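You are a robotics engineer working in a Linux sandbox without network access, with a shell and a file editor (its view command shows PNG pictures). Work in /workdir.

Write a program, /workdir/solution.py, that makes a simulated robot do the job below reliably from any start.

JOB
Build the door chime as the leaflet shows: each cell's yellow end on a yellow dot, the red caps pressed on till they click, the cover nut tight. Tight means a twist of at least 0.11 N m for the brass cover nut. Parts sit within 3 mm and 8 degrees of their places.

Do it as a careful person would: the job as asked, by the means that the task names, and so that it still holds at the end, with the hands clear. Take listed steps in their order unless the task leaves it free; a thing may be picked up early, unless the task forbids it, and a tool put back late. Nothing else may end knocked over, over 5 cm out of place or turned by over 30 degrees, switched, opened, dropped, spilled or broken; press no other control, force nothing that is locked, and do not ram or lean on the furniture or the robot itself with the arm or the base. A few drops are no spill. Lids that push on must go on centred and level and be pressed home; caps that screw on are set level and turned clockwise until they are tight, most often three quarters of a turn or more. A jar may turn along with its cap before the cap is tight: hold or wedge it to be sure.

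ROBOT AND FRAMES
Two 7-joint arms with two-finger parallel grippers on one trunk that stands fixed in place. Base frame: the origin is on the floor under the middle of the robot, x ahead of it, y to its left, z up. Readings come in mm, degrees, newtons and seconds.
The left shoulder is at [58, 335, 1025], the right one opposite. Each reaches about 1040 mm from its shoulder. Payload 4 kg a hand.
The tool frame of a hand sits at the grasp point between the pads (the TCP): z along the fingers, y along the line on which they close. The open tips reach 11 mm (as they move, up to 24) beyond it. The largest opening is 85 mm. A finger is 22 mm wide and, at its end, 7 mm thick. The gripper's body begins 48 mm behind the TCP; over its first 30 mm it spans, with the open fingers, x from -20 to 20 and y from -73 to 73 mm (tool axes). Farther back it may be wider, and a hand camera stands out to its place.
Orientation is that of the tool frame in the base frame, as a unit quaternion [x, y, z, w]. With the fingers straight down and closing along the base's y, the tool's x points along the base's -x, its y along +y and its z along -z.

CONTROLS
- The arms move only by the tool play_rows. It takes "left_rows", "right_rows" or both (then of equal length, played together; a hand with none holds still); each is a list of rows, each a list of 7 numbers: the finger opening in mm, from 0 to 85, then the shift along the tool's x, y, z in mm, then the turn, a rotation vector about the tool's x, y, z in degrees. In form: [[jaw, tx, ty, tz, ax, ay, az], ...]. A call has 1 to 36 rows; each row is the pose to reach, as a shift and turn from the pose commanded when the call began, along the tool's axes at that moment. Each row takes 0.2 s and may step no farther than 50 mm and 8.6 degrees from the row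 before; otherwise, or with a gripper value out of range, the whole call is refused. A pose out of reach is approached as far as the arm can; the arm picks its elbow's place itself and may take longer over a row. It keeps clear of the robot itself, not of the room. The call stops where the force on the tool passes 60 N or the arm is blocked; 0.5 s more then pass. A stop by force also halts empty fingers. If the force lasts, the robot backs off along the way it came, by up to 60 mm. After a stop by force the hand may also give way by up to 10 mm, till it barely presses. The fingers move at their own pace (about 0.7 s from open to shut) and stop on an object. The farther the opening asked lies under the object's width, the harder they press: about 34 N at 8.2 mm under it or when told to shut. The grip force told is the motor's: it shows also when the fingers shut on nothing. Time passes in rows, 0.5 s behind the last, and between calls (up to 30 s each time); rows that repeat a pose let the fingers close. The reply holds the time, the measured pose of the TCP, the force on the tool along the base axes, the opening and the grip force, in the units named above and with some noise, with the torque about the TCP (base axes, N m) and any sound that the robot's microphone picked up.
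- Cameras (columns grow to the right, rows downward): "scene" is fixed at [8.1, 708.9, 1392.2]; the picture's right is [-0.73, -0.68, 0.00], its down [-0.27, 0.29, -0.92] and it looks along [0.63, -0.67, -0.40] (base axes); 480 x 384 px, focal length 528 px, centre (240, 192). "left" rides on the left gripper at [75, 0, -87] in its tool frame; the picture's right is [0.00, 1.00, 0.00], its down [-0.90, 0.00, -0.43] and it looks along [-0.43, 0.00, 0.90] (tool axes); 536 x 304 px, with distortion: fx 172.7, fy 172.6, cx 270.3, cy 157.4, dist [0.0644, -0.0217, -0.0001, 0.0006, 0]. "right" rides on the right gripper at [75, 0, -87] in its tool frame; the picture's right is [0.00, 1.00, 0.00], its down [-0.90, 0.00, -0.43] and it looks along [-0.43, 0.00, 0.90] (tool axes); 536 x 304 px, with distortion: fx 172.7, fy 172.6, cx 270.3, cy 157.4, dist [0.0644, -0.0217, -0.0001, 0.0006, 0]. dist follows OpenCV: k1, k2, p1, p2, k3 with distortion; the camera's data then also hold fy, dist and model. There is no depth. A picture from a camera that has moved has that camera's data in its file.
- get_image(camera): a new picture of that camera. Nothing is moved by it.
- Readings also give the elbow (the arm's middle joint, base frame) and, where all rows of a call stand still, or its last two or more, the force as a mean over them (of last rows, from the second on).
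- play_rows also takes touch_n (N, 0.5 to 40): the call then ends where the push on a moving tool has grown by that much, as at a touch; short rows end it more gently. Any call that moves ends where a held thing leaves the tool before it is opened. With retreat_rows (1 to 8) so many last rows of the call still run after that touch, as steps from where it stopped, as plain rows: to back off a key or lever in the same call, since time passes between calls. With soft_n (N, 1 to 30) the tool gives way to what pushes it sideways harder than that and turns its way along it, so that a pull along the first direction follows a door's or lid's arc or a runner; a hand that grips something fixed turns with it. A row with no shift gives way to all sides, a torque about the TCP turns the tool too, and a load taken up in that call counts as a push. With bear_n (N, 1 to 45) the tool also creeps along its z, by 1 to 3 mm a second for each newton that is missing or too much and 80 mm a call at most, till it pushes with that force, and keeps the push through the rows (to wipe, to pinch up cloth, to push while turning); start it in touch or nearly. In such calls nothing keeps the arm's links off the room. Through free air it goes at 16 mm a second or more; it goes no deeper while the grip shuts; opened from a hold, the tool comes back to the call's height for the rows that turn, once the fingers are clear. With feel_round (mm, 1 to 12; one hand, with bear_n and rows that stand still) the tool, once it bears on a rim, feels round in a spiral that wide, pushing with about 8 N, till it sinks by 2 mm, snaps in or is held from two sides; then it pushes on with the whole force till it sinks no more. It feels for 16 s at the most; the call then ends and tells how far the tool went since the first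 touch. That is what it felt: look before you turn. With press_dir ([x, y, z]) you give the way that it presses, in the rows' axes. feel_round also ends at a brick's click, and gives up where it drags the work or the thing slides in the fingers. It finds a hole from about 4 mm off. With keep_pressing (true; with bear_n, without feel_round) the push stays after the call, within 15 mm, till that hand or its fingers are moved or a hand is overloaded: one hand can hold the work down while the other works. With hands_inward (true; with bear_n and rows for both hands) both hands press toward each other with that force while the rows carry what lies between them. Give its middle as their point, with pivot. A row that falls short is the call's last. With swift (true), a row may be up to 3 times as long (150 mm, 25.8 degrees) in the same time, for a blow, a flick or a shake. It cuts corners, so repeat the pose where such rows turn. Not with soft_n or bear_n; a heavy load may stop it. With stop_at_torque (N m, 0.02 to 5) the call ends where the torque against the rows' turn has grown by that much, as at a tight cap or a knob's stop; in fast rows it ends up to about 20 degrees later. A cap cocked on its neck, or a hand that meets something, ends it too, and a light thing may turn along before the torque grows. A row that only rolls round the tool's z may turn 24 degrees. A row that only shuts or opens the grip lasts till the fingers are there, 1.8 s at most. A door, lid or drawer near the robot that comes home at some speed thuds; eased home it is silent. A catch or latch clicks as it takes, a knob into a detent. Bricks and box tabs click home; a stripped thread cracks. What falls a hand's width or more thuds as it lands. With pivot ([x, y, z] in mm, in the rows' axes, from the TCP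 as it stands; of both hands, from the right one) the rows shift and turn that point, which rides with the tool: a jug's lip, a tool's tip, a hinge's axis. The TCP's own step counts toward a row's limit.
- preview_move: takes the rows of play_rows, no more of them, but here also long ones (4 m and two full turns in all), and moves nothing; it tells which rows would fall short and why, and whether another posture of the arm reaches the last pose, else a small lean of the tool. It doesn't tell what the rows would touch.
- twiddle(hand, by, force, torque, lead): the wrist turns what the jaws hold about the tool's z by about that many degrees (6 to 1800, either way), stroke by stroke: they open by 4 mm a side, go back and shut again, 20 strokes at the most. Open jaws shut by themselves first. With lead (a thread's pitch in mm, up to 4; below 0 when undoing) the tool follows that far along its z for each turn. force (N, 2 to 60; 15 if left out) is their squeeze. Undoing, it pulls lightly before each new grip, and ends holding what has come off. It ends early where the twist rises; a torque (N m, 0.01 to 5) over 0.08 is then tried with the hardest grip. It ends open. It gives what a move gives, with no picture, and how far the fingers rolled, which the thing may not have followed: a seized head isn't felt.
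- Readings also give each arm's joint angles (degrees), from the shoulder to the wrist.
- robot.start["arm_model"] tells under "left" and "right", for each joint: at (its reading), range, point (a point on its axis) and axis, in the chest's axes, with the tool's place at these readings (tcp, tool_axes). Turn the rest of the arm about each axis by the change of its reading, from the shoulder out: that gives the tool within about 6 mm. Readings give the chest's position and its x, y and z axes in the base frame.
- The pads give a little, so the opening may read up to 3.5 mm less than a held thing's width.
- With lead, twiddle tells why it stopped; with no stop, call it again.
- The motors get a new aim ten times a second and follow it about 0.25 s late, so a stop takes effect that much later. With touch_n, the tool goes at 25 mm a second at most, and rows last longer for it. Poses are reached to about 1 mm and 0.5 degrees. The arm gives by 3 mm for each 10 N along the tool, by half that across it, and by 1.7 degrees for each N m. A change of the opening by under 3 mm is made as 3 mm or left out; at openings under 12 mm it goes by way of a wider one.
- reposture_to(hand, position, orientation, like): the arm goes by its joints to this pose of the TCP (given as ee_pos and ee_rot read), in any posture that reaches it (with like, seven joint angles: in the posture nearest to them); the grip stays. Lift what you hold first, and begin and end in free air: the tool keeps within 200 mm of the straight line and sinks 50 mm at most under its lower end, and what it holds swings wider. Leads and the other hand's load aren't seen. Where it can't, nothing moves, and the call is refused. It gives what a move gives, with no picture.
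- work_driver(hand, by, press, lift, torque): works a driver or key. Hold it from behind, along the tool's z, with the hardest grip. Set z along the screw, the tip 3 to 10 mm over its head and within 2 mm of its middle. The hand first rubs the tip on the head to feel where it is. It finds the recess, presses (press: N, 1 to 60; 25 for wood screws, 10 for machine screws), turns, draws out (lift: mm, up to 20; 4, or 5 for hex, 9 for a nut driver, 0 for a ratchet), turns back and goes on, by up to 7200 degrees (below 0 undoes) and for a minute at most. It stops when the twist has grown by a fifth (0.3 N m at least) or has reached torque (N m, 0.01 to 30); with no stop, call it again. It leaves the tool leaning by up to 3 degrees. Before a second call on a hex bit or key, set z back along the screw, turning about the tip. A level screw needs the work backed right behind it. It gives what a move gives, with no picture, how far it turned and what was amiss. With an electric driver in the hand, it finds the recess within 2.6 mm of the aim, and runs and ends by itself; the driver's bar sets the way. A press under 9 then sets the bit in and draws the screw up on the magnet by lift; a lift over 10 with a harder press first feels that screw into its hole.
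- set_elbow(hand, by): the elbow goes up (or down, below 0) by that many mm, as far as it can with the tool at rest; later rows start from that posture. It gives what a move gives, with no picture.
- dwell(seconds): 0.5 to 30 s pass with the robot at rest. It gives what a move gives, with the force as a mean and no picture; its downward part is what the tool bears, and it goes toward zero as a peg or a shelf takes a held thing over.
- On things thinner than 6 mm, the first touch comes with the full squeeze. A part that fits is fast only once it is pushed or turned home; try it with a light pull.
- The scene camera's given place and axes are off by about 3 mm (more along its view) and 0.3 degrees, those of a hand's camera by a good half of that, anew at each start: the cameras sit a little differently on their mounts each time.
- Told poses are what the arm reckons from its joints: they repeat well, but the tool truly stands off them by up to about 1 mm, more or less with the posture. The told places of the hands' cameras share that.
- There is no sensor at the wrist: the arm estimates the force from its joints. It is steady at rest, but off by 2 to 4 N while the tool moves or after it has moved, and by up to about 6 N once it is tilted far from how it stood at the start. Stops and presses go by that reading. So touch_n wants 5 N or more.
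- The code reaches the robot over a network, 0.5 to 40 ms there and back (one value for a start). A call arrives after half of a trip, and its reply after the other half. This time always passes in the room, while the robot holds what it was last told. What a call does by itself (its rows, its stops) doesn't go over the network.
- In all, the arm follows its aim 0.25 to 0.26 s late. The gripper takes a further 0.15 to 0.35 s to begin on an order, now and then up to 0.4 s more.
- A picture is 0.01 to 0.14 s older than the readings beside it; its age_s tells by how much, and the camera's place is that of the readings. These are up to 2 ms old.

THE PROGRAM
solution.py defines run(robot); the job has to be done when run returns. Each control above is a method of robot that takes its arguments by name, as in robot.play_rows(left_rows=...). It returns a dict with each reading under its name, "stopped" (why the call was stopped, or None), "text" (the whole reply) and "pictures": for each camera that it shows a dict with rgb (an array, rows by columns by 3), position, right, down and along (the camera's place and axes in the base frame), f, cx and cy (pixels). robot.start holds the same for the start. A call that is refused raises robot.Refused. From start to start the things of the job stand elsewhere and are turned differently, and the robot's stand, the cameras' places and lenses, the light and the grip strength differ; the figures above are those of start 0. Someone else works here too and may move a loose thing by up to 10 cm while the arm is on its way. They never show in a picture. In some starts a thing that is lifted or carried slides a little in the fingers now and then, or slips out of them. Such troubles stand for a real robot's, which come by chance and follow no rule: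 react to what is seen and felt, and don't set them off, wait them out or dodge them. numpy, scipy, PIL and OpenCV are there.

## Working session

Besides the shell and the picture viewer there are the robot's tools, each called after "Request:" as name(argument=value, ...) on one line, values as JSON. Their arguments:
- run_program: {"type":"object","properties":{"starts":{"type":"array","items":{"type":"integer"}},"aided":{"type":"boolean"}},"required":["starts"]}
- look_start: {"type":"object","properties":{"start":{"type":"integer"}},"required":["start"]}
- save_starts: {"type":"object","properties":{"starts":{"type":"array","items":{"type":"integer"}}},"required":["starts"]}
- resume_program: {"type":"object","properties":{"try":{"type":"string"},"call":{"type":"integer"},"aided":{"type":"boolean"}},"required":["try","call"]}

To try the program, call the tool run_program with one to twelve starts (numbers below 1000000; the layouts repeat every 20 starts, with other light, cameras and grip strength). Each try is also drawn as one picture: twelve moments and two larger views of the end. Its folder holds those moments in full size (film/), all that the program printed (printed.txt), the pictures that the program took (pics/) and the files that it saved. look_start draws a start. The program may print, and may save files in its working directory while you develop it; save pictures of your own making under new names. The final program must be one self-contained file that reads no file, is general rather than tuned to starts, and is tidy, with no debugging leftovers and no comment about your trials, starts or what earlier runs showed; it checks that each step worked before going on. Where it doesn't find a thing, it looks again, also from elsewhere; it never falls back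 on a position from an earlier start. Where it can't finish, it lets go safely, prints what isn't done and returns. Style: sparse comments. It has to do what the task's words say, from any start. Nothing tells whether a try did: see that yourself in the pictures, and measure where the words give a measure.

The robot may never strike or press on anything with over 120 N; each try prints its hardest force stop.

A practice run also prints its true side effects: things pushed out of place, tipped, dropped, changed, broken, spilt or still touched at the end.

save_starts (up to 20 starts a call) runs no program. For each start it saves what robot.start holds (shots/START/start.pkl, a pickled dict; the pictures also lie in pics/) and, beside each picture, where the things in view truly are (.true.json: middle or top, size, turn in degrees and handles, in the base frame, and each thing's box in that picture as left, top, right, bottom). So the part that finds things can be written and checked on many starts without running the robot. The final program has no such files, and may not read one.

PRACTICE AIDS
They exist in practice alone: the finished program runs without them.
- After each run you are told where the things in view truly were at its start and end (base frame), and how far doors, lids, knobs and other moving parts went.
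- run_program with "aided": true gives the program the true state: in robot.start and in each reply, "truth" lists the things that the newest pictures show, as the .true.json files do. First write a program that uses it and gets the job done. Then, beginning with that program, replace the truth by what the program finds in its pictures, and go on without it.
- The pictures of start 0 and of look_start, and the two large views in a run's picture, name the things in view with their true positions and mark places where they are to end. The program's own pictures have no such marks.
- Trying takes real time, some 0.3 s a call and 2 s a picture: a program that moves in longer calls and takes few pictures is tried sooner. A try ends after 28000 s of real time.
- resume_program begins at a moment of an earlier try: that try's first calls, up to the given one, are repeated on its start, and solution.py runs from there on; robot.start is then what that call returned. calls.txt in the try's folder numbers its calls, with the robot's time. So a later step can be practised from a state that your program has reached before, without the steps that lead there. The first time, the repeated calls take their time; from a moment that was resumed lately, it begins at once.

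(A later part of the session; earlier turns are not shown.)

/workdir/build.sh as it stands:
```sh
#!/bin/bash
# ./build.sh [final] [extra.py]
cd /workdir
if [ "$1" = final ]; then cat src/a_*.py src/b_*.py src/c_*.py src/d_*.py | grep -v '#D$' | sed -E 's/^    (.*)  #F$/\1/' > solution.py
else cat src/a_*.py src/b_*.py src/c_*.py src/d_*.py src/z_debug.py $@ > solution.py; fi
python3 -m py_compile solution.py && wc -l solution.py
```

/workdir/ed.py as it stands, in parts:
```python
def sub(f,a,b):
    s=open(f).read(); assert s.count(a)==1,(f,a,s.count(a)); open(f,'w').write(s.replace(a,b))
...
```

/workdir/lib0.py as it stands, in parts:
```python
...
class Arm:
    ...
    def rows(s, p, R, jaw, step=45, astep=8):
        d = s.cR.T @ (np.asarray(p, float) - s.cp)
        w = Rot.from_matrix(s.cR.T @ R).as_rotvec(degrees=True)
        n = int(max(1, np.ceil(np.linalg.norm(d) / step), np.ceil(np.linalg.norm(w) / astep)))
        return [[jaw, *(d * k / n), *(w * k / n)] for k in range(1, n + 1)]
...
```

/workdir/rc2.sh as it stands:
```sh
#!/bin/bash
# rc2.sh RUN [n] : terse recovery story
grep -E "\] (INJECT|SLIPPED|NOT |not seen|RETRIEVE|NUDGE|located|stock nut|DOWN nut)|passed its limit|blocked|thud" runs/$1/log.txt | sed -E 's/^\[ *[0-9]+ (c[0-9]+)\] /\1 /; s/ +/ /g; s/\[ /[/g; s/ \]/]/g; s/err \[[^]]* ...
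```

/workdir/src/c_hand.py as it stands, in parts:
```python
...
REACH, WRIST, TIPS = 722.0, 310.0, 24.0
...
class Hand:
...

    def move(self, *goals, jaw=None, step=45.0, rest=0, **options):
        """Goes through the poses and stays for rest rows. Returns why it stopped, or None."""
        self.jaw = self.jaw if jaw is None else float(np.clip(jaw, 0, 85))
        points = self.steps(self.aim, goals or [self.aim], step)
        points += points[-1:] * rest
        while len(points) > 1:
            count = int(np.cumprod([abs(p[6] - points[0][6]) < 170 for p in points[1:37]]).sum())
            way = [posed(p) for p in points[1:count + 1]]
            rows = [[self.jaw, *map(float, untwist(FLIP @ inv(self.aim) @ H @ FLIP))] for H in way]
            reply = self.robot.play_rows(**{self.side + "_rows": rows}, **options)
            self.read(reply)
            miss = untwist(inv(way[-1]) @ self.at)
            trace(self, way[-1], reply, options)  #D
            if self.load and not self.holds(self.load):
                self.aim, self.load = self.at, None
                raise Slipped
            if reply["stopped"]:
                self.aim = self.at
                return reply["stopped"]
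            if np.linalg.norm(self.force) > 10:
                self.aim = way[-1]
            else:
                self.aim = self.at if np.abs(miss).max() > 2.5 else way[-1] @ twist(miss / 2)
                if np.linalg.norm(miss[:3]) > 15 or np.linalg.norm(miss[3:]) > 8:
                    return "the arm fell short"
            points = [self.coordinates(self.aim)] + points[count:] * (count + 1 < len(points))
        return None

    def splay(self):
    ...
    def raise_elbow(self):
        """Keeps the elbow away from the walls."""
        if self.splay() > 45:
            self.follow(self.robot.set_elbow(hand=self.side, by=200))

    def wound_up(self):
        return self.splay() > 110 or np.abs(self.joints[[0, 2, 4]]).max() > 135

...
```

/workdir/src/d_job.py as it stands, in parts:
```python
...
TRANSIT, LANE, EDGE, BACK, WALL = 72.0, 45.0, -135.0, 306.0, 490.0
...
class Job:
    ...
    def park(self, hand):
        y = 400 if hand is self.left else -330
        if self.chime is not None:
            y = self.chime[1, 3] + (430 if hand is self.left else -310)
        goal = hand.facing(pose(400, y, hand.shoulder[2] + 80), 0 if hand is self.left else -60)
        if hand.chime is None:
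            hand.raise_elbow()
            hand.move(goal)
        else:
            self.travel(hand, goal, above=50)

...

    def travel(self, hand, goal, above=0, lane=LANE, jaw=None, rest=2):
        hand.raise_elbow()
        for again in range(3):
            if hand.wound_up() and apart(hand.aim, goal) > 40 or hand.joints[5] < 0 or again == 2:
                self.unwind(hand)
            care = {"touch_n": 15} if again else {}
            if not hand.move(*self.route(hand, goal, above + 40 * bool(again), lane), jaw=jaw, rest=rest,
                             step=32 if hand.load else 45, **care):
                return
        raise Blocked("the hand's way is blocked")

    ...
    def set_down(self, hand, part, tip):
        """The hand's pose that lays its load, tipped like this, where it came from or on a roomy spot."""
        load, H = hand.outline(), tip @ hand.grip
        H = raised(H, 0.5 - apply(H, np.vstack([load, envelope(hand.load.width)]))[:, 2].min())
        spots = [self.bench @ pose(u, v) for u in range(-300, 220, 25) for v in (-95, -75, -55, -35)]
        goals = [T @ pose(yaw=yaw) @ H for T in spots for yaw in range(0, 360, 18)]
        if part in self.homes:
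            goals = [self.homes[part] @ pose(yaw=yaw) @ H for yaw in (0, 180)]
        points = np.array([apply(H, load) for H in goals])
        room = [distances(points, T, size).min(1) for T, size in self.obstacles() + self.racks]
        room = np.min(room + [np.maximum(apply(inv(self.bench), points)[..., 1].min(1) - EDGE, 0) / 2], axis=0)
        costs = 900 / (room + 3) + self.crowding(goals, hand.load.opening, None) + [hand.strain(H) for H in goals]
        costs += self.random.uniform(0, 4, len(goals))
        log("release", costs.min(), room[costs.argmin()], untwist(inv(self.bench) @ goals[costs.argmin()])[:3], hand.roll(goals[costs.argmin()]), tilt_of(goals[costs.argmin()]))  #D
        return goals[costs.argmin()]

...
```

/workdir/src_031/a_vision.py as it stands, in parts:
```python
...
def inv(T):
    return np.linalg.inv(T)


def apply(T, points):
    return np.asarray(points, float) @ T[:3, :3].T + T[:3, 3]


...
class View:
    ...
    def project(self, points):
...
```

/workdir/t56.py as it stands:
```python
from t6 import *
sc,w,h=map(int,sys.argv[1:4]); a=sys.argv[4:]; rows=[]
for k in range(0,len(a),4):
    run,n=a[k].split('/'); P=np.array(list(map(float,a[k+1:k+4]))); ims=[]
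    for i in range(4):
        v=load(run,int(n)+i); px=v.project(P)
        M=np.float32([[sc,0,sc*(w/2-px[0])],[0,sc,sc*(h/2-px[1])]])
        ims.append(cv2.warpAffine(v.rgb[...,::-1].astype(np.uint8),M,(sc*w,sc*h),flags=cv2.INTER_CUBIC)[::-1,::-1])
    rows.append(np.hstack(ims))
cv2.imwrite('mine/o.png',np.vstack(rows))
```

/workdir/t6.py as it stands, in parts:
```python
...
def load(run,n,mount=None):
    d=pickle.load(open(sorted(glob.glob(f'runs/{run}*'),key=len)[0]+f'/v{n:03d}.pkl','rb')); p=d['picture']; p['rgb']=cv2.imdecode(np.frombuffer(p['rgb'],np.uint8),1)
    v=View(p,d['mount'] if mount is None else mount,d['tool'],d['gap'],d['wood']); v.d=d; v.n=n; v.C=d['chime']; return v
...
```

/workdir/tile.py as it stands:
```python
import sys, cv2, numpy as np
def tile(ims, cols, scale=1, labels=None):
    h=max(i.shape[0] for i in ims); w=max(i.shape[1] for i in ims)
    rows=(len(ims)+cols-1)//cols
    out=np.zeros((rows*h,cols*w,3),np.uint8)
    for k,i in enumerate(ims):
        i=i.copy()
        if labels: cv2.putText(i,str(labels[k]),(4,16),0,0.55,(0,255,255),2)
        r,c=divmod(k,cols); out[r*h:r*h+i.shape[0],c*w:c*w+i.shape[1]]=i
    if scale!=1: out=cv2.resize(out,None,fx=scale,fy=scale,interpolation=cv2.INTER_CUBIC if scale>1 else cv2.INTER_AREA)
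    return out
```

```bash
cd /workdir && python3 - <<'E'
from ed import *
sub(C,'''    def move(self, *goals, jaw=None, step=45.0, rest=0, **options):
        """Goes through the poses and stays for rest rows. Returns why it stopped, or None."""
''','''    def move(self, *goals, jaw=None, step=45.0, rest=0, wary=False, **options):
        """Goes through the poses and stays for rest rows; if wary, in short legs that keep the elbow up.

        Returns why it stopped, or None."""
''')
sub(C,"for p in points[1:37]]).sum())","for p in points[1:7 if wary else 37]]).sum())")
sub(C,'''                    return "the arm fell short"
''','''                    return "the arm fell short"
            if wary:
                self.raise_elbow()
''')
sub(D,'''        hand.raise_elbow()
        for again in range(3):
            if hand.wound_up()''','''        hand.raise_elbow()
        wary = self.bench is not None and max(map(self.wrist_out, (hand.aim, goal))) > WALL - 175
        for again in range(3):
            if hand.wound_up()''')
sub(D,"step=32 if hand.load else 45, **care):","step=32 if hand.load else 45, wary=wary, **care):")
sub(D,'''    def travel(self, hand,''','''    def wrist_out(self, H):
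        """How far the wrist stands towards the side wall."""
        return apply(inv(self.bench) @ H, [0, 0, WRIST])[0]

    def travel(self, hand,''')
sub(D,"        costs += self.random.uniform(0, 4, len(goals))\n","        costs += self.random.uniform(0, 4, len(goals)) + np.maximum(list(map(self.wrist_out, goals)), 280) - 280\n")
E
cat res.sh xw.py xr.py; ./build.sh xinj.py
```

```text
#!/bin/bash
# res.sh RUN CALL [extra.py] : dev build that resumes with runs/RUN/stateCALL.bin (then resume_program(try=RUN, call=CALL))
cd /workdir
python3 -c "import base64,zlib;print('STATE =',base64.b64encode(zlib.compress(open('runs/$1/state$2.bin','rb').read())))" > xs.py
./build.sh xs.py $3
WHO, GONE = 'left', (-166.9, 45)
def _build(job):
    restore(job)
    for h in (job.left, job.right):
        h.read(job.robot.start); h.aim = h.at; h.jaw = h.gap
    job.active = getattr(job, WHO)
    part = job.todo[0][0]
    P = job.chime @ pose(*GONE)
    job.loose[part] = [T for T in job.loose[part] if apart(T, P) > 10]
    count = job.needed[part]
    log('recovered', job.recover(part, job.active.at))
    if job.needed[part] == count: job.install(*job.todo[0])
Job.build = _build
1723 solution.py
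```

Request:
run_program(starts=[0,4,5,8,9,11,12,13,14,15,16,17], aided=true)

```text
start 0: the program ran to its end; ended at 1397 s after 750 calls; force stops 0; side effects: none; picture: runs/032_start0/film.png
truly, at the start (base frame, mm): rubber grommet middle [520.0, 269.0, 910.0], turned 10.0 degrees; green chime cell middle [626.0, 267.0, 917.0], turned -90.0 degrees; rubber grommet middle [568.0, 309.0, 910.0], turned -64.0 degrees; green chime cell middle [626.0, 222.0, 917.0], turned -90.0 degrees; rubber grommet middle [483.0, 90.0, 910.0], turned 18.0 degrees; green chime cell middle [626.0, 177.0, 917.0], turned -90.0 degrees; rubber grommet middle [481.0, 35.0, 910.0], turned 32.0 degrees; green chime cell middle [626.0, 132.0, 917.0], turned -90.0 degrees; long tone bar middle [592.0, -294.0, 919.0], turned -103.0 degrees; short tone bar middle [542.0, -283.0, 919.0], turned -103.0 degrees; blue cell clamp middle [495.0, -272.0, 921.0], turned -103.0 degrees; striker coil middle [663.0, -235.0, 920.0], turned -175.0 degrees; brown chime cover middle [783.0, -275.0, 930.0], turned -90.0 degrees; red push cap middle [690.0, 348.0, 911.0], turned -69.0 degrees; red push cap middle [466.0, -29.0, 911.0], turned 54.0 degrees; red push cap middle [496.0, 203.0, 911.0], turned 36.0 degrees
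truly, at the end (base frame, mm): green chime cell middle [575.0, -44.0, 923.0], turned 90.0 degrees; green chime cell middle [575.0, 12.0, 923.0], turned 90.0 degrees; rubber grommet middle [619.0, -88.0, 924.0], turned 23.0 degrees; green chime cell middle [575.0, -16.0, 923.0], turned -90.0 degrees; green chime cell middle [574.0, 40.0, 923.0], turned -90.0 degrees; long tone bar middle [619.0, -31.0, 931.0], turned -90.0 degrees; short tone bar middle [529.0, -32.0, 931.0], turned -90.0 degrees; blue cell clamp middle [574.0, -1.0, 935.0], turned -90.0 degrees; striker coil middle [574.0, -122.0, 928.0], turned -90.0 degrees; brown chime cover middle [783.0, -275.0, 930.0], turned -90.0 degrees; red push cap middle [529.0, 8.0, 939.0], turned 21.0 degrees; red push cap middle [619.0, 24.0, 939.0], turned 36.0 degrees; red push cap middle [619.0, -88.0, 939.0], turned 30.0 degrees; brass cover nut middle [679.0, -305.0, 912.0], turned 33.0 degrees; brass latch bolt middle [518.0, 390.0, 919.0], turned -90.0 degrees; steel thumb nut middle [518.0, 449.0, 912.0], turned -90.0 degrees
Stopped: a cap lies where it cannot be got at. Not done: fit 1 x cover, fit 1 x cap, fit 1 x nut, tighten the nut.

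start 4: the program ran to its end; ended at 1030 s after 556 calls; force stops 0; side effects: none; picture: runs/032_start4/film.png
truly, at the start (base frame, mm): rubber grommet middle [389.0, 36.0, 910.0], turned -134.0 degrees; green chime cell middle [499.0, 176.0, 917.0], turned -82.0 degrees; rubber grommet middle [383.0, -75.0, 910.0], turned 28.0 degrees; green chime cell middle [505.0, 131.0, 917.0], turned -82.0 degrees; rubber grommet middle [434.0, 68.0, 910.0], turned 109.0 degrees; green chime cell middle [512.0, 87.0, 917.0], turned -82.0 degrees; rubber grommet middle [433.0, 18.0, 910.0], turned -75.0 degrees; green chime cell middle [518.0, 42.0, 917.0], turned -82.0 degrees; long tone bar middle [506.0, -388.0, 919.0], turned -103.0 degrees; short tone bar middle [456.0, -376.0, 919.0], turned -103.0 degrees; blue cell clamp middle [409.0, -365.0, 921.0], turned -103.0 degrees; striker coil middle [580.0, -357.0, 920.0], turned -3.0 degrees; brown chime cover middle [685.0, -389.0, 930.0], turned -89.0 degrees; red push cap middle [403.0, 151.0, 911.0], turned 163.0 degrees; red push cap middle [547.0, 230.0, 911.0], turned 142.0 degrees; red push cap middle [411.0, 220.0, 911.0], turned -17.0 degrees
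truly, at the end (base frame, mm): rubber grommet middle [466.0, -39.0, 918.0], turned 136.0 degrees; green chime cell middle [477.0, -64.0, 923.0], turned -91.0 degrees; rubber grommet middle [520.0, -192.0, 924.0], turned 22.0 degrees; green chime cell middle [477.0, -92.0, 923.0], turned 89.0 degrees; green chime cell middle [476.0, -120.0, 923.0], turned -91.0 degrees; rubber grommet middle [431.0, -95.0, 924.0], turned -70.0 degrees; green chime cell middle [476.0, -147.0, 923.0], turned 89.0 degrees; long tone bar middle [505.0, -386.0, 919.0], turned -103.0 degrees; short tone bar middle [455.0, -375.0, 919.0], turned -101.0 degrees; blue cell clamp middle [476.0, -106.0, 935.0], turned -91.0 degrees; striker coil middle [475.0, -226.0, 928.0], turned -91.0 degrees; brown chime cover middle [685.0, -389.0, 930.0], turned -89.0 degrees; red push cap middle [403.0, 151.0, 911.0], turned 163.0 degrees; red push cap middle [411.0, 220.0, 911.0], turned -17.0 degrees; red push cap middle [381.0, -157.0, 911.0], turned 64.0 degrees; brass cover nut middle [570.0, -421.0, 912.0], turned 47.0 degrees
Stopped: a grommet lies where it cannot be got at. Not done: fit 1 x cover, fit 1 x long bar, fit 1 x short bar, fit 4 x cap, fit 1 x grommet, fit 1 x nut, tighten the nut.

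start 5: the program ran to its end; ended at 1329 s after 720 calls; force stops 0; side effects: none; picture: runs/032_start5/film.png
truly, at the start (base frame, mm): rubber grommet middle [371.0, 249.0, 910.0], turned -113.0 degrees; green chime cell middle [476.0, 217.0, 917.0], turned -90.0 degrees; rubber grommet middle [328.0, -148.0, 910.0], turned 48.0 degrees; green chime cell middle [476.0, 172.0, 917.0], turned -90.0 degrees; rubber grommet middle [397.0, 79.0, 910.0], turned -170.0 degrees; green chime cell middle [476.0, 127.0, 917.0], turned -90.0 degrees; rubber grommet middle [343.0, 62.0, 910.0], turned 178.0 degrees; green chime cell middle [476.0, 82.0, 917.0], turned -90.0 degrees; long tone bar middle [452.0, -333.0, 919.0], turned -85.0 degrees; short tone bar middle [401.0, -338.0, 919.0], turned -85.0 degrees; blue cell clamp middle [353.0, -342.0, 921.0], turned -85.0 degrees; striker coil middle [515.0, -272.0, 920.0], turned -167.0 degrees; brown chime cover middle [633.0, -325.0, 930.0], turned -90.0 degrees; red push cap middle [379.0, 185.0, 911.0], turned 94.0 degrees; red push cap middle [337.0, 278.0, 911.0], turned 169.0 degrees; red push cap middle [327.0, -224.0, 911.0], turned 5.0 degrees
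truly, at the end (base frame, mm): green chime cell middle [423.0, -41.0, 923.0], turned 90.0 degrees; green chime cell middle [423.0, -97.0, 923.0], turned 90.0 degrees; green chime cell middle [422.0, -69.0, 923.0], turned -90.0 degrees; green chime cell middle [423.0, -13.0, 923.0], turned -90.0 degrees; long tone bar middle [467.0, -84.0, 931.0], turned -90.0 degrees; short tone bar middle [377.0, -84.0, 931.0], turned -90.0 degrees; blue cell clamp middle [422.0, -55.0, 935.0], turned -90.0 degrees; striker coil middle [422.0, -175.0, 928.0], turned -90.0 degrees; brown chime cover middle [422.0, -84.0, 938.0], turned -90.0 degrees; red push cap middle [377.0, -44.0, 939.0], turned 94.0 degrees; red push cap middle [377.0, -124.0, 939.0], turned 173.0 degrees; red push cap middle [467.0, -140.0, 939.0], turned 5.0 degrees; red push cap middle [467.0, -28.0, 939.0], turned 161.0 degrees; brass cover nut middle [422.0, -142.0, 959.0], turned 97.0 degrees; brass latch bolt middle [368.0, 340.0, 919.0], turned -90.0 degrees; black lock cover middle [453.0, 390.0, 920.0], turned -90.0 degrees
truly, parts that move: guide book drawer slides from 0 (shut) to 275 (open) mm: 0 at the start, 0 to 0 on the way, 0 at the end
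The chime is built.

start 8: the program ran to its end; ended at 1118 s after 597 calls; force stops 0; side effects: none; picture: runs/032_start8/film.png
truly, at the start (base frame, mm): rubber grommet middle [416.0, 278.0, 910.0], turned -44.0 degrees; green chime cell middle [576.0, 267.0, 917.0], turned -90.0 degrees; rubber grommet middle [432.0, -23.0, 910.0], turned -25.0 degrees; green chime cell middle [576.0, 222.0, 917.0], turned -90.0 degrees; rubber grommet middle [515.0, 336.0, 910.0], turned 2.0 degrees; green chime cell middle [576.0, 177.0, 917.0], turned -90.0 degrees; rubber grommet middle [439.0, 121.0, 910.0], turned -169.0 degrees; green chime cell middle [576.0, 132.0, 917.0], turned -90.0 degrees; long tone bar middle [564.0, -299.0, 919.0], turned -90.0 degrees; short tone bar middle [513.0, -299.0, 919.0], turned -90.0 degrees; blue cell clamp middle [465.0, -300.0, 921.0], turned -90.0 degrees; striker coil middle [623.0, -256.0, 920.0], turned 143.0 degrees; brown chime cover middle [734.0, -271.0, 930.0], turned -90.0 degrees; red push cap middle [509.0, 171.0, 911.0], turned 37.0 degrees; red push cap middle [484.0, 335.0, 911.0], turned 19.0 degrees; red push cap middle [431.0, 89.0, 911.0], turned 102.0 degrees
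truly, at the end (base frame, mm): green chime cell middle [526.0, -45.0, 923.0], turned 90.0 degrees; green chime cell middle [526.0, 12.0, 923.0], turned 90.0 degrees; green chime cell middle [525.0, 39.0, 923.0], turned -90.0 degrees; green chime cell middle [525.0, -16.0, 923.0], turned -90.0 degrees; long tone bar middle [570.0, -32.0, 931.0], turned -90.0 degrees; short tone bar middle [480.0, -32.0, 931.0], turned -90.0 degrees; blue cell clamp middle [525.0, -2.0, 935.0], turned -90.0 degrees; striker coil middle [525.0, -122.0, 928.0], turned 90.0 degrees; brown chime cover middle [525.0, -32.0, 938.0], turned -90.0 degrees; red push cap middle [570.0, -88.0, 939.0], turned 31.0 degrees; red push cap middle [480.0, 8.0, 939.0], turned 4.0 degrees; red push cap middle [570.0, 24.0, 939.0], turned 108.0 degrees; red push cap middle [480.0, -72.0, 939.0], turned -61.0 degrees; brass cover nut middle [525.0, -90.0, 959.0], turned -47.0 degrees; brass latch bolt middle [468.0, 390.0, 919.0], turned -90.0 degrees; steel thumb nut middle [468.0, 449.0, 912.0], turned -90.0 degrees
The chime is built.

start 9: the program ran to its end; ended at 1257 s after 662 calls; force stops 0; side effects: none; picture: runs/032_start9/film.png
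truly, at the start (base frame, mm): rubber grommet middle [413.0, 91.0, 910.0], turned 77.0 degrees; green chime cell middle [471.0, 156.0, 917.0], turned -86.0 degrees; rubber grommet middle [379.0, 84.0, 910.0], turned -112.0 degrees; green chime cell middle [475.0, 111.0, 917.0], turned -86.0 degrees; rubber grommet middle [333.0, -93.0, 910.0], turned 102.0 degrees; green chime cell middle [478.0, 66.0, 917.0], turned -86.0 degrees; rubber grommet middle [415.0, 29.0, 910.0], turned 12.0 degrees; green chime cell middle [481.0, 22.0, 917.0], turned -86.0 degrees; long tone bar middle [443.0, -389.0, 919.0], turned -92.0 degrees; short tone bar middle [392.0, -387.0, 919.0], turned -92.0 degrees; blue cell clamp middle [344.0, -386.0, 921.0], turned -92.0 degrees; striker coil middle [506.0, -311.0, 920.0], turned 74.0 degrees; brown chime cover middle [637.0, -378.0, 930.0], turned -91.0 degrees; red push cap middle [398.0, 240.0, 911.0], turned 3.0 degrees; red push cap middle [310.0, 13.0, 911.0], turned 106.0 degrees; red push cap middle [368.0, 177.0, 911.0], turned -160.0 degrees
truly, at the end (base frame, mm): green chime cell middle [423.0, -58.0, 923.0], turned -90.0 degrees; green chime cell middle [423.0, -86.0, 923.0], turned 90.0 degrees; green chime cell middle [423.0, -142.0, 923.0], turned 90.0 degrees; green chime cell middle [422.0, -114.0, 923.0], turned -90.0 degrees; long tone bar middle [467.0, -130.0, 931.0], turned -90.0 degrees; short tone bar middle [378.0, -130.0, 931.0], turned -90.0 degrees; blue cell clamp middle [423.0, -100.0, 935.0], turned -90.0 degrees; striker coil middle [422.0, -220.0, 928.0], turned -90.0 degrees; brown chime cover middle [422.0, -130.0, 938.0], turned -90.0 degrees; red push cap middle [377.0, -170.0, 939.0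], turned 3.0 degrees; red push cap middle [468.0, -74.0, 939.0], turned 106.0 degrees; red push cap middle [378.0, -90.0, 939.0], turned -160.0 degrees; red push cap middle [467.0, -186.0, 939.0], turned -43.0 degrees; brass cover nut middle [422.0, -188.0, 959.0], turned 162.0 degrees; brass latch bolt middle [368.0, 290.0, 919.0], turned -90.0 degrees; black lock cover middle [453.0, 340.0, 920.0], turned -90.0 degrees
The chime is built.

start 11: the program ran to its end; ended at 1182 s after 626 calls; force stops 0; side effects: none; picture: runs/032_start11/film.png
truly, at the start (base frame, mm): rubber grommet middle [451.0, 228.0, 910.0], turned 153.0 degrees; green chime cell middle [521.0, 253.0, 917.0], turned -89.0 degrees; rubber grommet middle [467.0, 68.0, 910.0], turned -175.0 degrees; green chime cell middle [522.0, 208.0, 917.0], turned -89.0 degrees; rubber grommet middle [432.0, 148.0, 910.0], turned -123.0 degrees; green chime cell middle [523.0, 163.0, 917.0], turned -89.0 degrees; rubber grommet middle [396.0, 115.0, 910.0], turned -51.0 degrees; green chime cell middle [524.0, 118.0, 917.0], turned -89.0 degrees; long tone bar middle [487.0, -347.0, 919.0], turned -95.0 degrees; short tone bar middle [437.0, -342.0, 919.0], turned -95.0 degrees; blue cell clamp middle [389.0, -338.0, 921.0], turned -95.0 degrees; striker coil middle [570.0, -272.0, 920.0], turned -123.0 degrees; brown chime cover middle [684.0, -337.0, 930.0], turned -89.0 degrees; red push cap middle [423.0, 64.0, 911.0], turned 159.0 degrees; red push cap middle [372.0, 271.0, 911.0], turned -27.0 degrees; red push cap middle [357.0, 22.0, 911.0], turned -86.0 degrees
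truly, at the end (base frame, mm): green chime cell middle [474.0, -7.0, 923.0], turned -90.0 degrees; green chime cell middle [475.0, -36.0, 923.0], turned 90.0 degrees; green chime cell middle [475.0, -92.0, 923.0], turned 89.0 degrees; green chime cell middle [473.0, -64.0, 923.0], turned -91.0 degrees; long tone bar middle [519.0, -80.0, 931.0], turned -90.0 degrees; short tone bar middle [429.0, -79.0, 931.0], turned -90.0 degrees; blue cell clamp middle [474.0, -50.0, 935.0], turned -90.0 degrees; striker coil middle [473.0, -169.0, 928.0], turned -90.0 degrees; brown chime cover middle [474.0, -80.0, 938.0], turned -90.0 degrees; red push cap middle [519.0, -136.0, 939.0], turned 159.0 degrees; red push cap middle [429.0, -120.0, 939.0], turned -27.0 degrees; red push cap middle [519.0, -24.0, 939.0], turned -87.0 degrees; red push cap middle [429.0, -40.0, 939.0], turned -116.0 degrees; brass cover nut middle [474.0, -138.0, 959.0], turned 45.0 degrees; brass latch bolt middle [418.0, 340.0, 919.0], turned -90.0 degrees; bar rest middle [438.0, -342.0, 911.0], turned -96.0 degrees
The chime is built.

start 12: the program ran to its end; ended at 1024 s after 569 calls; force stops 0; side effects: none; picture: runs/032_start12/film.png
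truly, at the start (base frame, mm): rubber grommet middle [510.0, 382.0, 910.0], turned 59.0 degrees; green chime cell middle [562.0, 323.0, 917.0], turned -89.0 degrees; rubber grommet middle [472.0, 188.0, 910.0], turned -156.0 degrees; green chime cell middle [563.0, 278.0, 917.0], turned -89.0 degrees; rubber grommet middle [454.0, 156.0, 910.0], turned -84.0 degrees; green chime cell middle [563.0, 233.0, 917.0], turned -89.0 degrees; rubber grommet middle [414.0, 40.0, 910.0], turned -147.0 degrees; green chime cell middle [564.0, 188.0, 917.0], turned -89.0 degrees; long tone bar middle [535.0, -240.0, 919.0], turned -98.0 degrees; short tone bar middle [485.0, -233.0, 919.0], turned -98.0 degrees; blue cell clamp middle [437.0, -226.0, 921.0], turned -98.0 degrees; striker coil middle [606.0, -226.0, 920.0], turned 97.0 degrees; brown chime cover middle [727.0, -222.0, 930.0], turned -90.0 degrees; red push cap middle [442.0, 388.0, 911.0], turned -111.0 degrees; red push cap middle [702.0, 403.0, 911.0], turned 135.0 degrees; red push cap middle [438.0, 101.0, 911.0], turned 179.0 degrees
truly, at the end (base frame, mm): rubber grommet middle [476.0, -23.0, 924.0], turned 67.0 degrees; green chime cell middle [522.0, 5.0, 923.0], turned 89.0 degrees; rubber grommet middle [566.0, -39.0, 924.0], turned -158.0 degrees; green chime cell middle [522.0, 33.0, 923.0], turned -91.0 degrees; rubber grommet middle [476.0, 58.0, 924.0], turned -84.0 degrees; green chime cell middle [523.0, 89.0, 923.0], turned -91.0 degrees; rubber grommet middle [567.0, 73.0, 924.0], turned -154.0 degrees; green chime cell middle [522.0, 61.0, 923.0], turned 89.0 degrees; long tone bar middle [567.0, 17.0, 931.0], turned -91.0 degrees; short tone bar middle [476.0, 18.0, 931.0], turned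 -91.0 degrees; blue cell clamp middle [522.0, 47.0, 935.0], turned -91.0 degrees; striker coil middle [520.0, -73.0, 928.0], turned 90.0 degrees; brown chime cover middle [727.0, -222.0, 930.0], turned -90.0 degrees; red push cap middle [442.0, 388.0, 911.0], turned -111.0 degrees; red push cap middle [702.0, 403.0, 911.0], turned 135.0 degrees; red push cap middle [438.0, 101.0, 911.0], turned 179.0 degrees
Stopped: a cap lies where it cannot be got at. Not done: fit 1 x cover, fit 4 x cap, fit 1 x nut, tighten the nut.

start 13: the program ran to its end; ended at 1429 s after 747 calls; force stops 0; side effects: none; picture: runs/032_start13/film.png
truly, at the start (base frame, mm): rubber grommet middle [656.0, 364.0, 910.0], turned 104.0 degrees; green chime cell middle [612.0, 317.0, 917.0], turned -89.0 degrees; rubber grommet middle [483.0, -129.0, 910.0], turned -63.0 degrees; green chime cell middle [613.0, 272.0, 917.0], turned -89.0 degrees; rubber grommet middle [499.0, 317.0, 910.0], turned -85.0 degrees; green chime cell middle [615.0, 227.0, 917.0], turned -89.0 degrees; rubber grommet middle [515.0, 227.0, 910.0], turned -136.0 degrees; green chime cell middle [616.0, 182.0, 917.0], turned -89.0 degrees; long tone bar middle [601.0, -305.0, 919.0], turned -93.0 degrees; short tone bar middle [550.0, -302.0, 919.0], turned -93.0 degrees; blue cell clamp middle [502.0, -300.0, 921.0], turned -93.0 degrees; striker coil middle [663.0, -251.0, 920.0], turned 172.0 degrees; brown chime cover middle [783.0, -275.0, 930.0], turned -90.0 degrees; red push cap middle [529.0, 139.0, 911.0], turned 107.0 degrees; red push cap middle [504.0, 178.0, 911.0], turned -76.0 degrees; red push cap middle [476.0, 113.0, 911.0], turned -91.0 degrees
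truly, at the end (base frame, mm): green chime cell middle [571.0, -18.0, 923.0], turned 90.0 degrees; green chime cell middle [572.0, 10.0, 923.0], turned 89.0 degrees; green chime cell middle [571.0, 39.0, 923.0], turned -90.0 degrees; green chime cell middle [572.0, -46.0, 923.0], turned -90.0 degrees; long tone bar middle [616.0, -33.0, 931.0], turned -90.0 degrees; short tone bar middle [526.0, -33.0, 931.0], turned -90.0 degrees; blue cell clamp middle [571.0, -3.0, 935.0], turned -90.0 degrees; striker coil middle [571.0, -123.0, 928.0], turned 90.0 degrees; brown chime cover middle [571.0, -33.0, 938.0], turned -90.0 degrees; red push cap middle [616.0, -89.0, 939.0], turned 104.0 degrees; red push cap middle [526.0, 7.0, 939.0], turned -76.0 degrees; red push cap middle [616.0, 23.0, 939.0], turned -90.0 degrees; red push cap middle [526.0, -73.0, 939.0], turned 152.0 degrees; brass cover nut middle [571.0, -91.0, 959.0], turned -87.0 degrees; brass latch bolt middle [518.0, 390.0, 919.0], turned -90.0 degrees; steel thumb nut middle [518.0, 449.0, 912.0], turned -90.0 degrees
The chime is built.

start 14: the program ran to its end; ended at 1228 s after 653 calls; force stops 0; side effects: none; picture: runs/032_start14/film.png
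truly, at the start (base frame, mm): rubber grommet middle [486.0, -14.0, 910.0], turned 18.0 degrees; green chime cell middle [626.0, 218.0, 917.0], turned -90.0 degrees; rubber grommet middle [485.0, 89.0, 910.0], turned -105.0 degrees; green chime cell middle [626.0, 173.0, 917.0], turned -90.0 degrees; rubber grommet middle [569.0, 224.0, 910.0], turned -31.0 degrees; green chime cell middle [626.0, 128.0, 917.0], turned -90.0 degrees; rubber grommet middle [541.0, 152.0, 910.0], turned -151.0 degrees; green chime cell middle [626.0, 83.0, 917.0], turned -90.0 degrees; long tone bar middle [594.0, -354.0, 919.0], turned -93.0 degrees; short tone bar middle [543.0, -352.0, 919.0], turned -93.0 degrees; blue cell clamp middle [495.0, -349.0, 921.0], turned -93.0 degrees; striker coil middle [660.0, -245.0, 920.0], turned 76.0 degrees; brown chime cover middle [783.0, -325.0, 930.0], turned -90.0 degrees; red push cap middle [485.0, 173.0, 911.0], turned 89.0 degrees; red push cap middle [542.0, 109.0, 911.0], turned -93.0 degrees; red push cap middle [505.0, 234.0, 911.0], turned -20.0 degrees
truly, at the end (base frame, mm): green chime cell middle [575.0, -37.0, 923.0], turned 90.0 degrees; green chime cell middle [575.0, -9.0, 923.0], turned -91.0 degrees; green chime cell middle [575.0, -65.0, 923.0], turned -90.0 degrees; green chime cell middle [575.0, -92.0, 923.0], turned 90.0 degrees; long tone bar middle [620.0, -81.0, 931.0], turned -90.0 degrees; short tone bar middle [529.0, -80.0, 931.0], turned -90.0 degrees; blue cell clamp middle [575.0, -51.0, 935.0], turned -90.0 degrees; striker coil middle [574.0, -171.0, 928.0], turned 90.0 degrees; brown chime cover middle [574.0, -81.0, 938.0], turned -90.0 degrees; red push cap middle [529.0, -120.0, 939.0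], turned 88.0 degrees; red push cap middle [619.0, -137.0, 939.0], turned -94.0 degrees; red push cap middle [529.0, -40.0, 939.0], turned -20.0 degrees; red push cap middle [619.0, -25.0, 939.0], turned 179.0 degrees; brass cover nut middle [574.0, -139.0, 959.0], turned 77.0 degrees; brass latch bolt middle [518.0, 340.0, 919.0], turned -90.0 degrees; bar rest middle [545.0, -352.0, 911.0], turned -93.0 degrees
The chime is built.

start 15: the program ran to its end; ended at 1206 s after 637 calls; force stops 0; side effects: none; picture: runs/032_start15/film.png
truly, at the start (base frame, mm): rubber grommet middle [419.0, 38.0, 910.0], turned 165.0 degrees; green chime cell middle [545.0, 309.0, 917.0], turned -90.0 degrees; rubber grommet middle [449.0, 157.0, 910.0], turned -169.0 degrees; green chime cell middle [545.0, 264.0, 917.0], turned -90.0 degrees; rubber grommet middle [407.0, 398.0, 910.0], turned -80.0 degrees; green chime cell middle [545.0, 219.0, 917.0], turned -90.0 degrees; rubber grommet middle [471.0, 300.0, 910.0], turned 173.0 degrees; green chime cell middle [545.0, 174.0, 917.0], turned -90.0 degrees; long tone bar middle [549.0, -233.0, 919.0], turned -94.0 degrees; short tone bar middle [498.0, -229.0, 919.0], turned -94.0 degrees; blue cell clamp middle [450.0, -226.0, 921.0], turned -94.0 degrees; striker coil middle [608.0, -217.0, 920.0], turned 22.0 degrees; brown chime cover middle [733.0, -225.0, 930.0], turned -90.0 degrees; red push cap middle [427.0, 314.0, 911.0], turned -105.0 degrees; red push cap middle [488.0, 165.0, 911.0], turned 17.0 degrees; red push cap middle [460.0, 260.0, 911.0], turned 19.0 degrees
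truly, at the end (base frame, mm): brown chime cover middle [520.0, 19.0, 938.0], turned -91.0 degrees; brass cover nut middle [519.0, -39.0, 959.0], turned 109.0 degrees; brass latch bolt middle [468.0, 440.0, 919.0], turned -90.0 degrees; steel thumb nut middle [468.0, 499.0, 912.0], turned -90.0 degrees; steel thumb nut middle [468.0, 555.0, 912.0], turned -90.0 degrees; bar rest middle [497.0, -230.0, 911.0], turned -97.0 degrees; black lock cover middle [553.0, 490.0, 920.0], turned -90.0 degrees; cell rest middle [545.0, 243.0, 909.0], turned -90.0 degrees; key safe door middle [523.0, 704.0, 934.0], turned -90.0 degrees; guide book drawer middle [552.0, 550.0, 787.0], slid to 0.0 (shut 0.0, open 275.0); chime back plate middle [520.0, 19.0, 935.0], turned -91.0 degrees; key safe leaflet middle [717.0, 735.0, 1038.0], turned -90.0 degrees
truly, parts that move: guide book drawer slides from 0 (shut) to 275 (open) mm: 0 at the start, 0 to 0 on the way, 0 at the end
The chime is built.

start 16: the program ran to its end; ended at 1149 s after 679 calls; force stops 0; side effects: none; picture: runs/032_start16/film.png
truly, at the start (base frame, mm): rubber grommet middle [377.0, 100.0, 910.0], turned -35.0 degrees; green chime cell middle [513.0, 218.0, 917.0], turned -91.0 degrees; rubber grommet middle [493.0, 274.0, 910.0], turned 16.0 degrees; green chime cell middle [513.0, 173.0, 917.0], turned -91.0 degrees; rubber grommet middle [375.0, -25.0, 910.0], turned -157.0 degrees; green chime cell middle [512.0, 128.0, 917.0], turned -91.0 degrees; rubber grommet middle [596.0, 309.0, 910.0], turned 63.0 degrees; green chime cell middle [511.0, 83.0, 917.0], turned -91.0 degrees; long tone bar middle [492.0, -345.0, 919.0], turned -81.0 degrees; short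 tone bar middle [442.0, -353.0, 919.0], turned -81.0 degrees; blue cell clamp middle [395.0, -361.0, 921.0], turned -81.0 degrees; striker coil middle [552.0, -367.0, 920.0], turned -6.0 degrees; brown chime cover middle [683.0, -325.0, 930.0], turned -90.0 degrees; red push cap middle [440.0, 113.0, 911.0], turned 115.0 degrees; red push cap middle [453.0, 59.0, 911.0], turned -25.0 degrees; red push cap middle [444.0, 146.0, 911.0], turned -8.0 degrees
truly, at the end (base frame, mm): green chime cell middle [473.0, -11.0, 923.0], turned -90.0 degrees; green chime cell middle [473.0, -40.0, 923.0], turned 90.0 degrees; green chime cell middle [473.0, -96.0, 923.0], turned 90.0 degrees; green chime cell middle [472.0, -68.0, 923.0], turned -90.0 degrees; long tone bar middle [517.0, -83.0, 931.0], turned -90.0 degrees; short tone bar middle [427.0, -83.0, 931.0], turned -90.0 degrees; blue cell clamp middle [472.0, -53.0, 935.0], turned -90.0 degrees; striker coil middle [471.0, -173.0, 928.0], turned 90.0 degrees; brown chime cover middle [683.0, -325.0, 930.0], turned -90.0 degrees; red push cap middle [517.0, -27.0, 939.0], turned -35.0 degrees; red push cap middle [517.0, -139.0, 939.0], turned -9.0 degrees; red push cap middle [427.0, -43.0, 939.0], turned -158.0 degrees; brass cover nut middle [587.0, -435.0, 912.0], turned -169.0 degrees; brass latch bolt middle [418.0, 340.0, 919.0], turned -90.0 degrees; steel thumb nut middle [418.0, 399.0, 912.0], turned -90.0 degrees; bar rest middle [443.0, -353.0, 911.0], turned -81.0 degrees
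Stopped: no cap was found. Not done: fit 1 x cover, fit 1 x cap, fit 1 x nut, tighten the nut.

start 17: the program ran to its end; ended at 1357 s after 709 calls; force stops 0; side effects: none; picture: runs/032_start17/film.png
truly, at the start (base frame, mm): rubber grommet middle [615.0, 393.0, 910.0], turned -141.0 degrees; green chime cell middle [496.0, 299.0, 917.0], turned -72.0 degrees; rubber grommet middle [423.0, 188.0, 910.0], turned 92.0 degrees; green chime cell middle [510.0, 256.0, 917.0], turned -72.0 degrees; rubber grommet middle [556.0, 350.0, 910.0], turned -165.0 degrees; green chime cell middle [524.0, 214.0, 917.0], turned -72.0 degrees; rubber grommet middle [436.0, 125.0, 910.0], turned -105.0 degrees; green chime cell middle [539.0, 171.0, 917.0], turned -72.0 degrees; long tone bar middle [553.0, -235.0, 919.0], turned -90.0 degrees; short tone bar middle [502.0, -235.0, 919.0], turned -90.0 degrees; blue cell clamp middle [454.0, -235.0, 921.0], turned -90.0 degrees; striker coil middle [614.0, -171.0, 920.0], turned -81.0 degrees; brown chime cover middle [735.0, -228.0, 930.0], turned -89.0 degrees; red push cap middle [454.0, 378.0, 911.0], turned 80.0 degrees; red push cap middle [428.0, 305.0, 911.0], turned 146.0 degrees; red push cap middle [519.0, 382.0, 911.0], turned -67.0 degrees
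truly, at the end (base frame, mm): green chime cell middle [525.0, 88.0, 923.0], turned -90.0 degrees; green chime cell middle [526.0, 3.0, 923.0], turned -90.0 degrees; green chime cell middle [525.0, 32.0, 923.0], turned -90.0 degrees; green chime cell middle [526.0, 60.0, 923.0], turned 90.0 degrees; long tone bar middle [570.0, 16.0, 931.0], turned -90.0 degrees; short tone bar middle [480.0, 17.0, 931.0], turned -90.0 degrees; blue cell clamp middle [525.0, 46.0, 935.0], turned -90.0 degrees; striker coil middle [525.0, -74.0, 928.0], turned -90.0 degrees; brown chime cover middle [525.0, 15.0, 938.0], turned -90.0 degrees; red push cap middle [480.0, 56.0, 939.0], turned 51.0 degrees; red push cap middle [570.0, -40.0, 939.0], turned -160.0 degrees; red push cap middle [480.0, -24.0, 939.0], turned -98.0 degrees; red push cap middle [570.0, 72.0, 939.0], turned 78.0 degrees; brass cover nut middle [525.0, -42.0, 959.0], turned -48.0 degrees; brass latch bolt middle [468.0, 440.0, 919.0], turned -90.0 degrees; steel thumb nut middle [468.0, 499.0, 912.0], turned -90.0 degrees
The chime is built.
```

```bash
cd /workdir; ./rc2.sh 032_start17 30; grep -n 'offer clamp' runs/032_start17/log.txt; for s in 0 4 12 16; do echo "== $s"; ./rc2.sh 032_start$s 200 | tail -1 | cut -c1-1500; done; grep -c 'leant\|blocked' runs/032*/log.txt
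```

```text
c47 stock nut [([618, -237], [0.9, 0.9, 0.7, 0.7])]|c74 
INJ cell [-149 -24 61]|c83 loc 0.47 0.74 140 [436 181 911] 1.08|c91 loc 0.53 0.83 161 [436 181 912] 0.07|c91 R 10 w14 t3.5 tip0.0|c108 loc 0.5 0.9 173 [451 215 911] 0.97|c243 
INJ grommet [-172 -104 50]|c252 loc 0.22 0.36 25 [551 75 925] 91|c252 loc 0.16 0.16 16 [372 89 981] 86|c252 loc 0.17 0.2 17 [372 105 983] 86|c252 loc 0.13 0.34 28 [502 18 923] 90|c283 NOT IN grommet|c296 loc 0.33 0.23 19 [567 471 937] 90|c296 loc 0.28 0.37 28 [578 418 913] 91|c296 R 43 w10 t1.5 tip0.0|c309 loc 0.33 0.25 22 [568 469 937] 90|c309 loc 0.26 0.44 33 [578 418 914] 87|c309 R 20 w14 t1.5 tip73|c322 loc 0.34 0.24 20 [568 470 936] 89|c322 loc 0.28 1.0 76 [616 393 909] 0.45|c372 loc 0.16 0.17 16 [381 19 937] 0.62|c372 loc 0.12 0.14 14 [391 0.26 987] 90|c382 loc 0.22 1.0 77 [429 194 911] 90|c390 loc 0.25 1.0 75 [429 194 911] 89|c390 R 2.18 w14 t1.5 tip73|c407 loc 0.28 1.0 75 [449 173 910] 0.64|c495 
INJ cap [-243 -76 50]|
245:[ 377 c183]   view 41 right offer clamp
== 0
INJ cap [-1.11 -9.15 75]|c470 loc 0.11 0.33 30 [560 -28 924] 90|c568 loc 0.24 0.61 54 [560 -28 926] 91|c568 R 144 w14 t9.0 tip73|c582 loc 0.25 0.61 54 [560 -29 926] 89|c582 R 282 w14 t9.0 tip73|c582 NUDGE 877 [-2.06 -16 51 0. 0. 0.16] [0.05 -20. 0.]|c595 loc 0.22 0.56 49 [561 -28 925] 90|c595 R 245 w14 t9.0 tip73|c609 loc 0.19 0.47 41 [561 -28 925] 91|c609 R 340 w14 t9.0 tip73|c609 NUDGE 970 [-2.01 -16 50 0. 0. 0.07] [0.03 -20. 0.]|c622 loc 0.21 0.49 41 [563 -28 922] 0.35|c622 R 329 w14 t9.0 tip0.0|c636 loc 0.14 0.5 44 [561 -29 925] 90|c636 R 183 w14 t9.0 tip73|c636 NUDGE 956 [-1.98 -16 50 0. 0. -0.16] [-0.06 -20. 0.]|c650 loc 0.2 0.57 50 [561 -28 924] 90|c650 R 285 w14 t7.5 tip73|c664 loc 0.17 0.53 46 [561 -29 925] 88|c664 R 350 w14 t9.0 tip73|c664 NUDGE 957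 [-1.81 -16 50 0. 0. -0.15] [-0.05 -20. 0.]|c678 loc 0.19 0.56 49 [562 -28 925] 89|c678 R 200 w14 t9.0 tip73|c692 loc 0.17 0.53 46 [561 -29 925] 89|c692 R 364 w14 t9.0 tip73|c692 NUDGE 953 [-1.96 -16 50 0. 0. -0.01] [-0. -20. 0.]|c705 loc 0.19 0.57 49 [561 -28 925] 90|c705 R 192 w14 t9.0 tip73|c719 loc 0.18 0.53 46 [561 -28 925] 90|c719 R 339 w14 t9.0 tip73|c719 NUDGE 959 [-2.21 -16 50 0. 0. -0.31] [-0.11 -20. 0.]|c732 loc 0.18 0.49 42 [562 -28 924] 88|c732 R 366 w14 t1.5 tip73|c745 loc 0.13 0.37 32 [562 -29 924] 90|c745 R 325 w14 t7.5 tip73|c745 NUDGE 3125 [-1.9 -14 49 0. 0. -0.09] [-0.03 -20. 0.]|
== 4
INJ grommet [-76 -14 75]|c364 loc 0.22 0.19 18 [329 -98 929] 89|c364 loc 0.27 0.15 13 [333 -122 936] 89|c364 loc 0.29 0.55 46 [464 -38 916] 0.37|c372 loc 0.29 0.59 47 [463 -38 917] 0.28|c372 R 140 w14 t6.0 tip0.0|c385 loc 0.25 0.18 15 [340 -13 932] 89|c385 loc 0.28 0.11 8 [339 -37 932] 89|c385 loc 0.29 0.57 46 [463 -38 917] 0.4|c385 R 196 w14 t1.5 tip0.0|c385 NUDGE 766 [-96 -17 41 0. 0. 119] [-10 -17 0.]|c400 loc 0.38 0.63 49 [463 -38 917] 0.37|c400 R 168 w14 t6.0 tip0.0|c414 loc 0.29 0.54 43 [463 -38 917] 0.31|c414 R 200 w14 t1.5 tip0.0|c414 NUDGE 792 [-97 -17 41 0. 0. 119] [-5.35 -19 0.]|c430 loc 0.39 0.63 50 [464. -38 917] 0.32|c430 R 156 w14 t6.0 tip0.0|c445 loc 0.23 0.18 15 [343 -14 933] 90|c445 loc 0.26 0.21 14 [338 -37 929] 89|c445 loc 0.28 0.58 46 [465 -38 917] 0.52|c445 R 213 w14 t1.5 tip0.0|c445 NUDGE 870 [-97 -16 41 0. 0. 119] [-5.28 -19 0.]|c461 loc 0.39 0.66 52 [465 -38 917] 0.42|c461 R 167 w14 t6.0 tip0.0|c476 loc 0.29 0.59 47 [466 -39 917] 0.22|c476 R 202 w14 t1.5 tip0.0|c476 NUDGE 793 [-96 -17 41 0. 0. 120] [-5.09 -19 0.]|c491 loc 0.4 0.63 50 [467 -39 917] 0.05|c491 R 158 w14 t6.0 tip0.0|c505 loc 0.29 0.54 43 [467 -39 917] 0.21|c505 R 212 w14 t1.5 tip0.0|c505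 NUDGE 784 [-97 -17 41 0. 0. 120] [-9.86 -17 0.]|c520 loc 0.37 0.64 50 [467 -39 917] 0.32|c520 R 162 w14 t6.0 tip0.0|c534 loc 0.26 0.58 46 [467 -39 917] 0.31|c534 R 209 w14 t1.5 tip0.0|c534 NUDGE 772 [-97 -17 41 0. 0. 120] [-4.99 -19 0.]|c549 loc 0.39 0.69 54 [467 -39 917] 0.36|c549 R 164 w14 t6.0 tip0.0|
== 12
INJ cap [10 20 80]|c394 loc 0.15 0.59 53 [530 46 922] 89|c394 R 272 w14 t9.0 tip73|c407 loc 0.12 0.42 36 [532 47 922] 1.56|c407 R 354 w14 t7.5 tip0.0|c407 NUDGE 3198 [-23 14 48 0. 0. 0.96] [-0.33 20. 0.]|c419 loc 0.16 0.54 48 [530 47 922] 87|c419 R 268 w14 t9.0 tip73|c432 loc 0.14 0.46 41 [533 46 925] 91|c432 R 264 w14 t9.0 tip73|c432 NUDGE 897 [-29 16 51 0. 0. 0.72] [-0.25 20. 0.]|c445 loc 0.17 0.59 53 [530 47 923] 91|c445 R 272 w14 t9.0 tip73|c458 loc 0.11 0.55 49 [533 47 924] 89|c458 R 350 w14 t9.0 tip73|c458 NUDGE 1030 [-29 17 50 0. 0. 0.47] [-0.16 20. 0.]|c470 loc 0.2 0.59 53 [531 47 925] 90|c470 R 283 w14 t9.0 tip73|c483 loc 0.16 0.53 48 [532 47 925] 91|c483 R 282 w14 t9.0 tip73|c483 NUDGE 927 [-30 15 51 0. 0. 0.82] [-0.28 20. 0.]|c496 loc 0.17 0.48 43 [530 45 923] 88|c496 R 267 w14 t7.5 tip73|c509 loc 0.11 0.4 36 [532 47 925] 90|c509 R 310 w14 t9.0 tip73|c509 NUDGE 917 [-29 15 51 0. 0. 0.61] [-0.21 20. 0.]|c521 loc 0.19 0.53 48 [532 47 925] 90|c521 R 316 w14 t9.0 tip0.0|c536 loc 0.11 0.48 43 [530 47 925] 88|c536 R 331 w12 t9.0 tip0.0|c536 NUDGE 995 [-29 9.24 51 0. 0. 0.63] [-0.22 20. 0.]|c551 loc 0.14 0.43 39 [530 46 925] 90|c551 R 283 w14 t9.0 tip73|c564 loc 0.12 0.5 45 [533 47 925] 88|c564 R 275 w14 t9.0 tip73|c564 NUDGE 884 [-29 16 51 0. 0. 0.8] [-0.28 20. 0.]|
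== 16
INJ cap [-65 15 76]|
runs/032_start0/log.txt:0
runs/032_start11/log.txt:0
runs/032_start12/log.txt:0
runs/032_start13/log.txt:0
runs/032_start14/log.txt:0
runs/032_start15/log.txt:0
runs/032_start16/log.txt:0
runs/032_start17/log.txt:0
runs/032_start4/log.txt:0
runs/032_start5/log.txt:0
runs/032_start8/log.txt:0
runs/032_start9/log.txt:0
```

```bash
cd /workdir && cat > t62.py <<'E'
from t6 import *
# t62.py sc w h RUN/n u v z ... : single crops at chime coordinates
sc,w,h=map(int,sys.argv[1:4]); a=sys.argv[4:]; ims=[]
for k in range(0,len(a),4):
    run,n=a[k].split('/'); v=load(run,int(n)); px=v.project(apply(v.C,list(map(float,a[k+1:k+4]))))
    M=np.float32([[sc,0,sc*(w/2-px[0])],[0,sc,sc*(h/2-px[1])]])
    ims.append(np.ascontiguousarray(cv2.warpAffine(v.rgb[...,::-1].astype(np.uint8),M,(sc*w,sc*h),flags=cv2.INTER_CUBIC)[::-1,::-1]))
cv2.imwrite('mine/o.png',tile(ims,min(4,len(ims))))
E
grep -n 'dots' runs/032_start17/log.txt | cut -c1-250; grep 'INJECT' -A14 runs/032_start16/log.txt | tail -15 | grep 'view\|INJ'; python3 t62.py 3 130 130 032_start17/1 -30 0 11 032_start17/41 -30 0 20 032_start17/38 -30 0 20
```

```text
18:[  20 c15] dots [[0.0, 0.6030748039484024], [0.5708973556756973, 0.0], [0.0, 0.6715226769447327], [0.63217400200665, 0.0]]
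[ 831 c405] INJECT cap [-65.38  15.38  76.43]
[ 837 c408]   view 75 right stray cap
[ 841 c410]   view 76 right stray cap
[ 845 c412]   view 77 right stray cap
[ 848 c414]   view 78 right stray capTraceback (most recent call last):
  File "/workdir/t62.py", line 5, in <module>
    run,n=a[k].split('/'); v=load(run,int(n)); px=v.project(apply(v.C,list(map(float,a[k+1:k+4]))))
                                                            ~~~~~^^^^^^^^^^^^^^^^^^^^^^^^^^^^^^^^^
  File "src/a_vision.py", line 53, in apply
    return np.asarray(points, float) @ T[:3, :3].T + T[:3, 3]
                                       ~^^^^^^^^
TypeError: 'NoneType' object is not subscriptable
```

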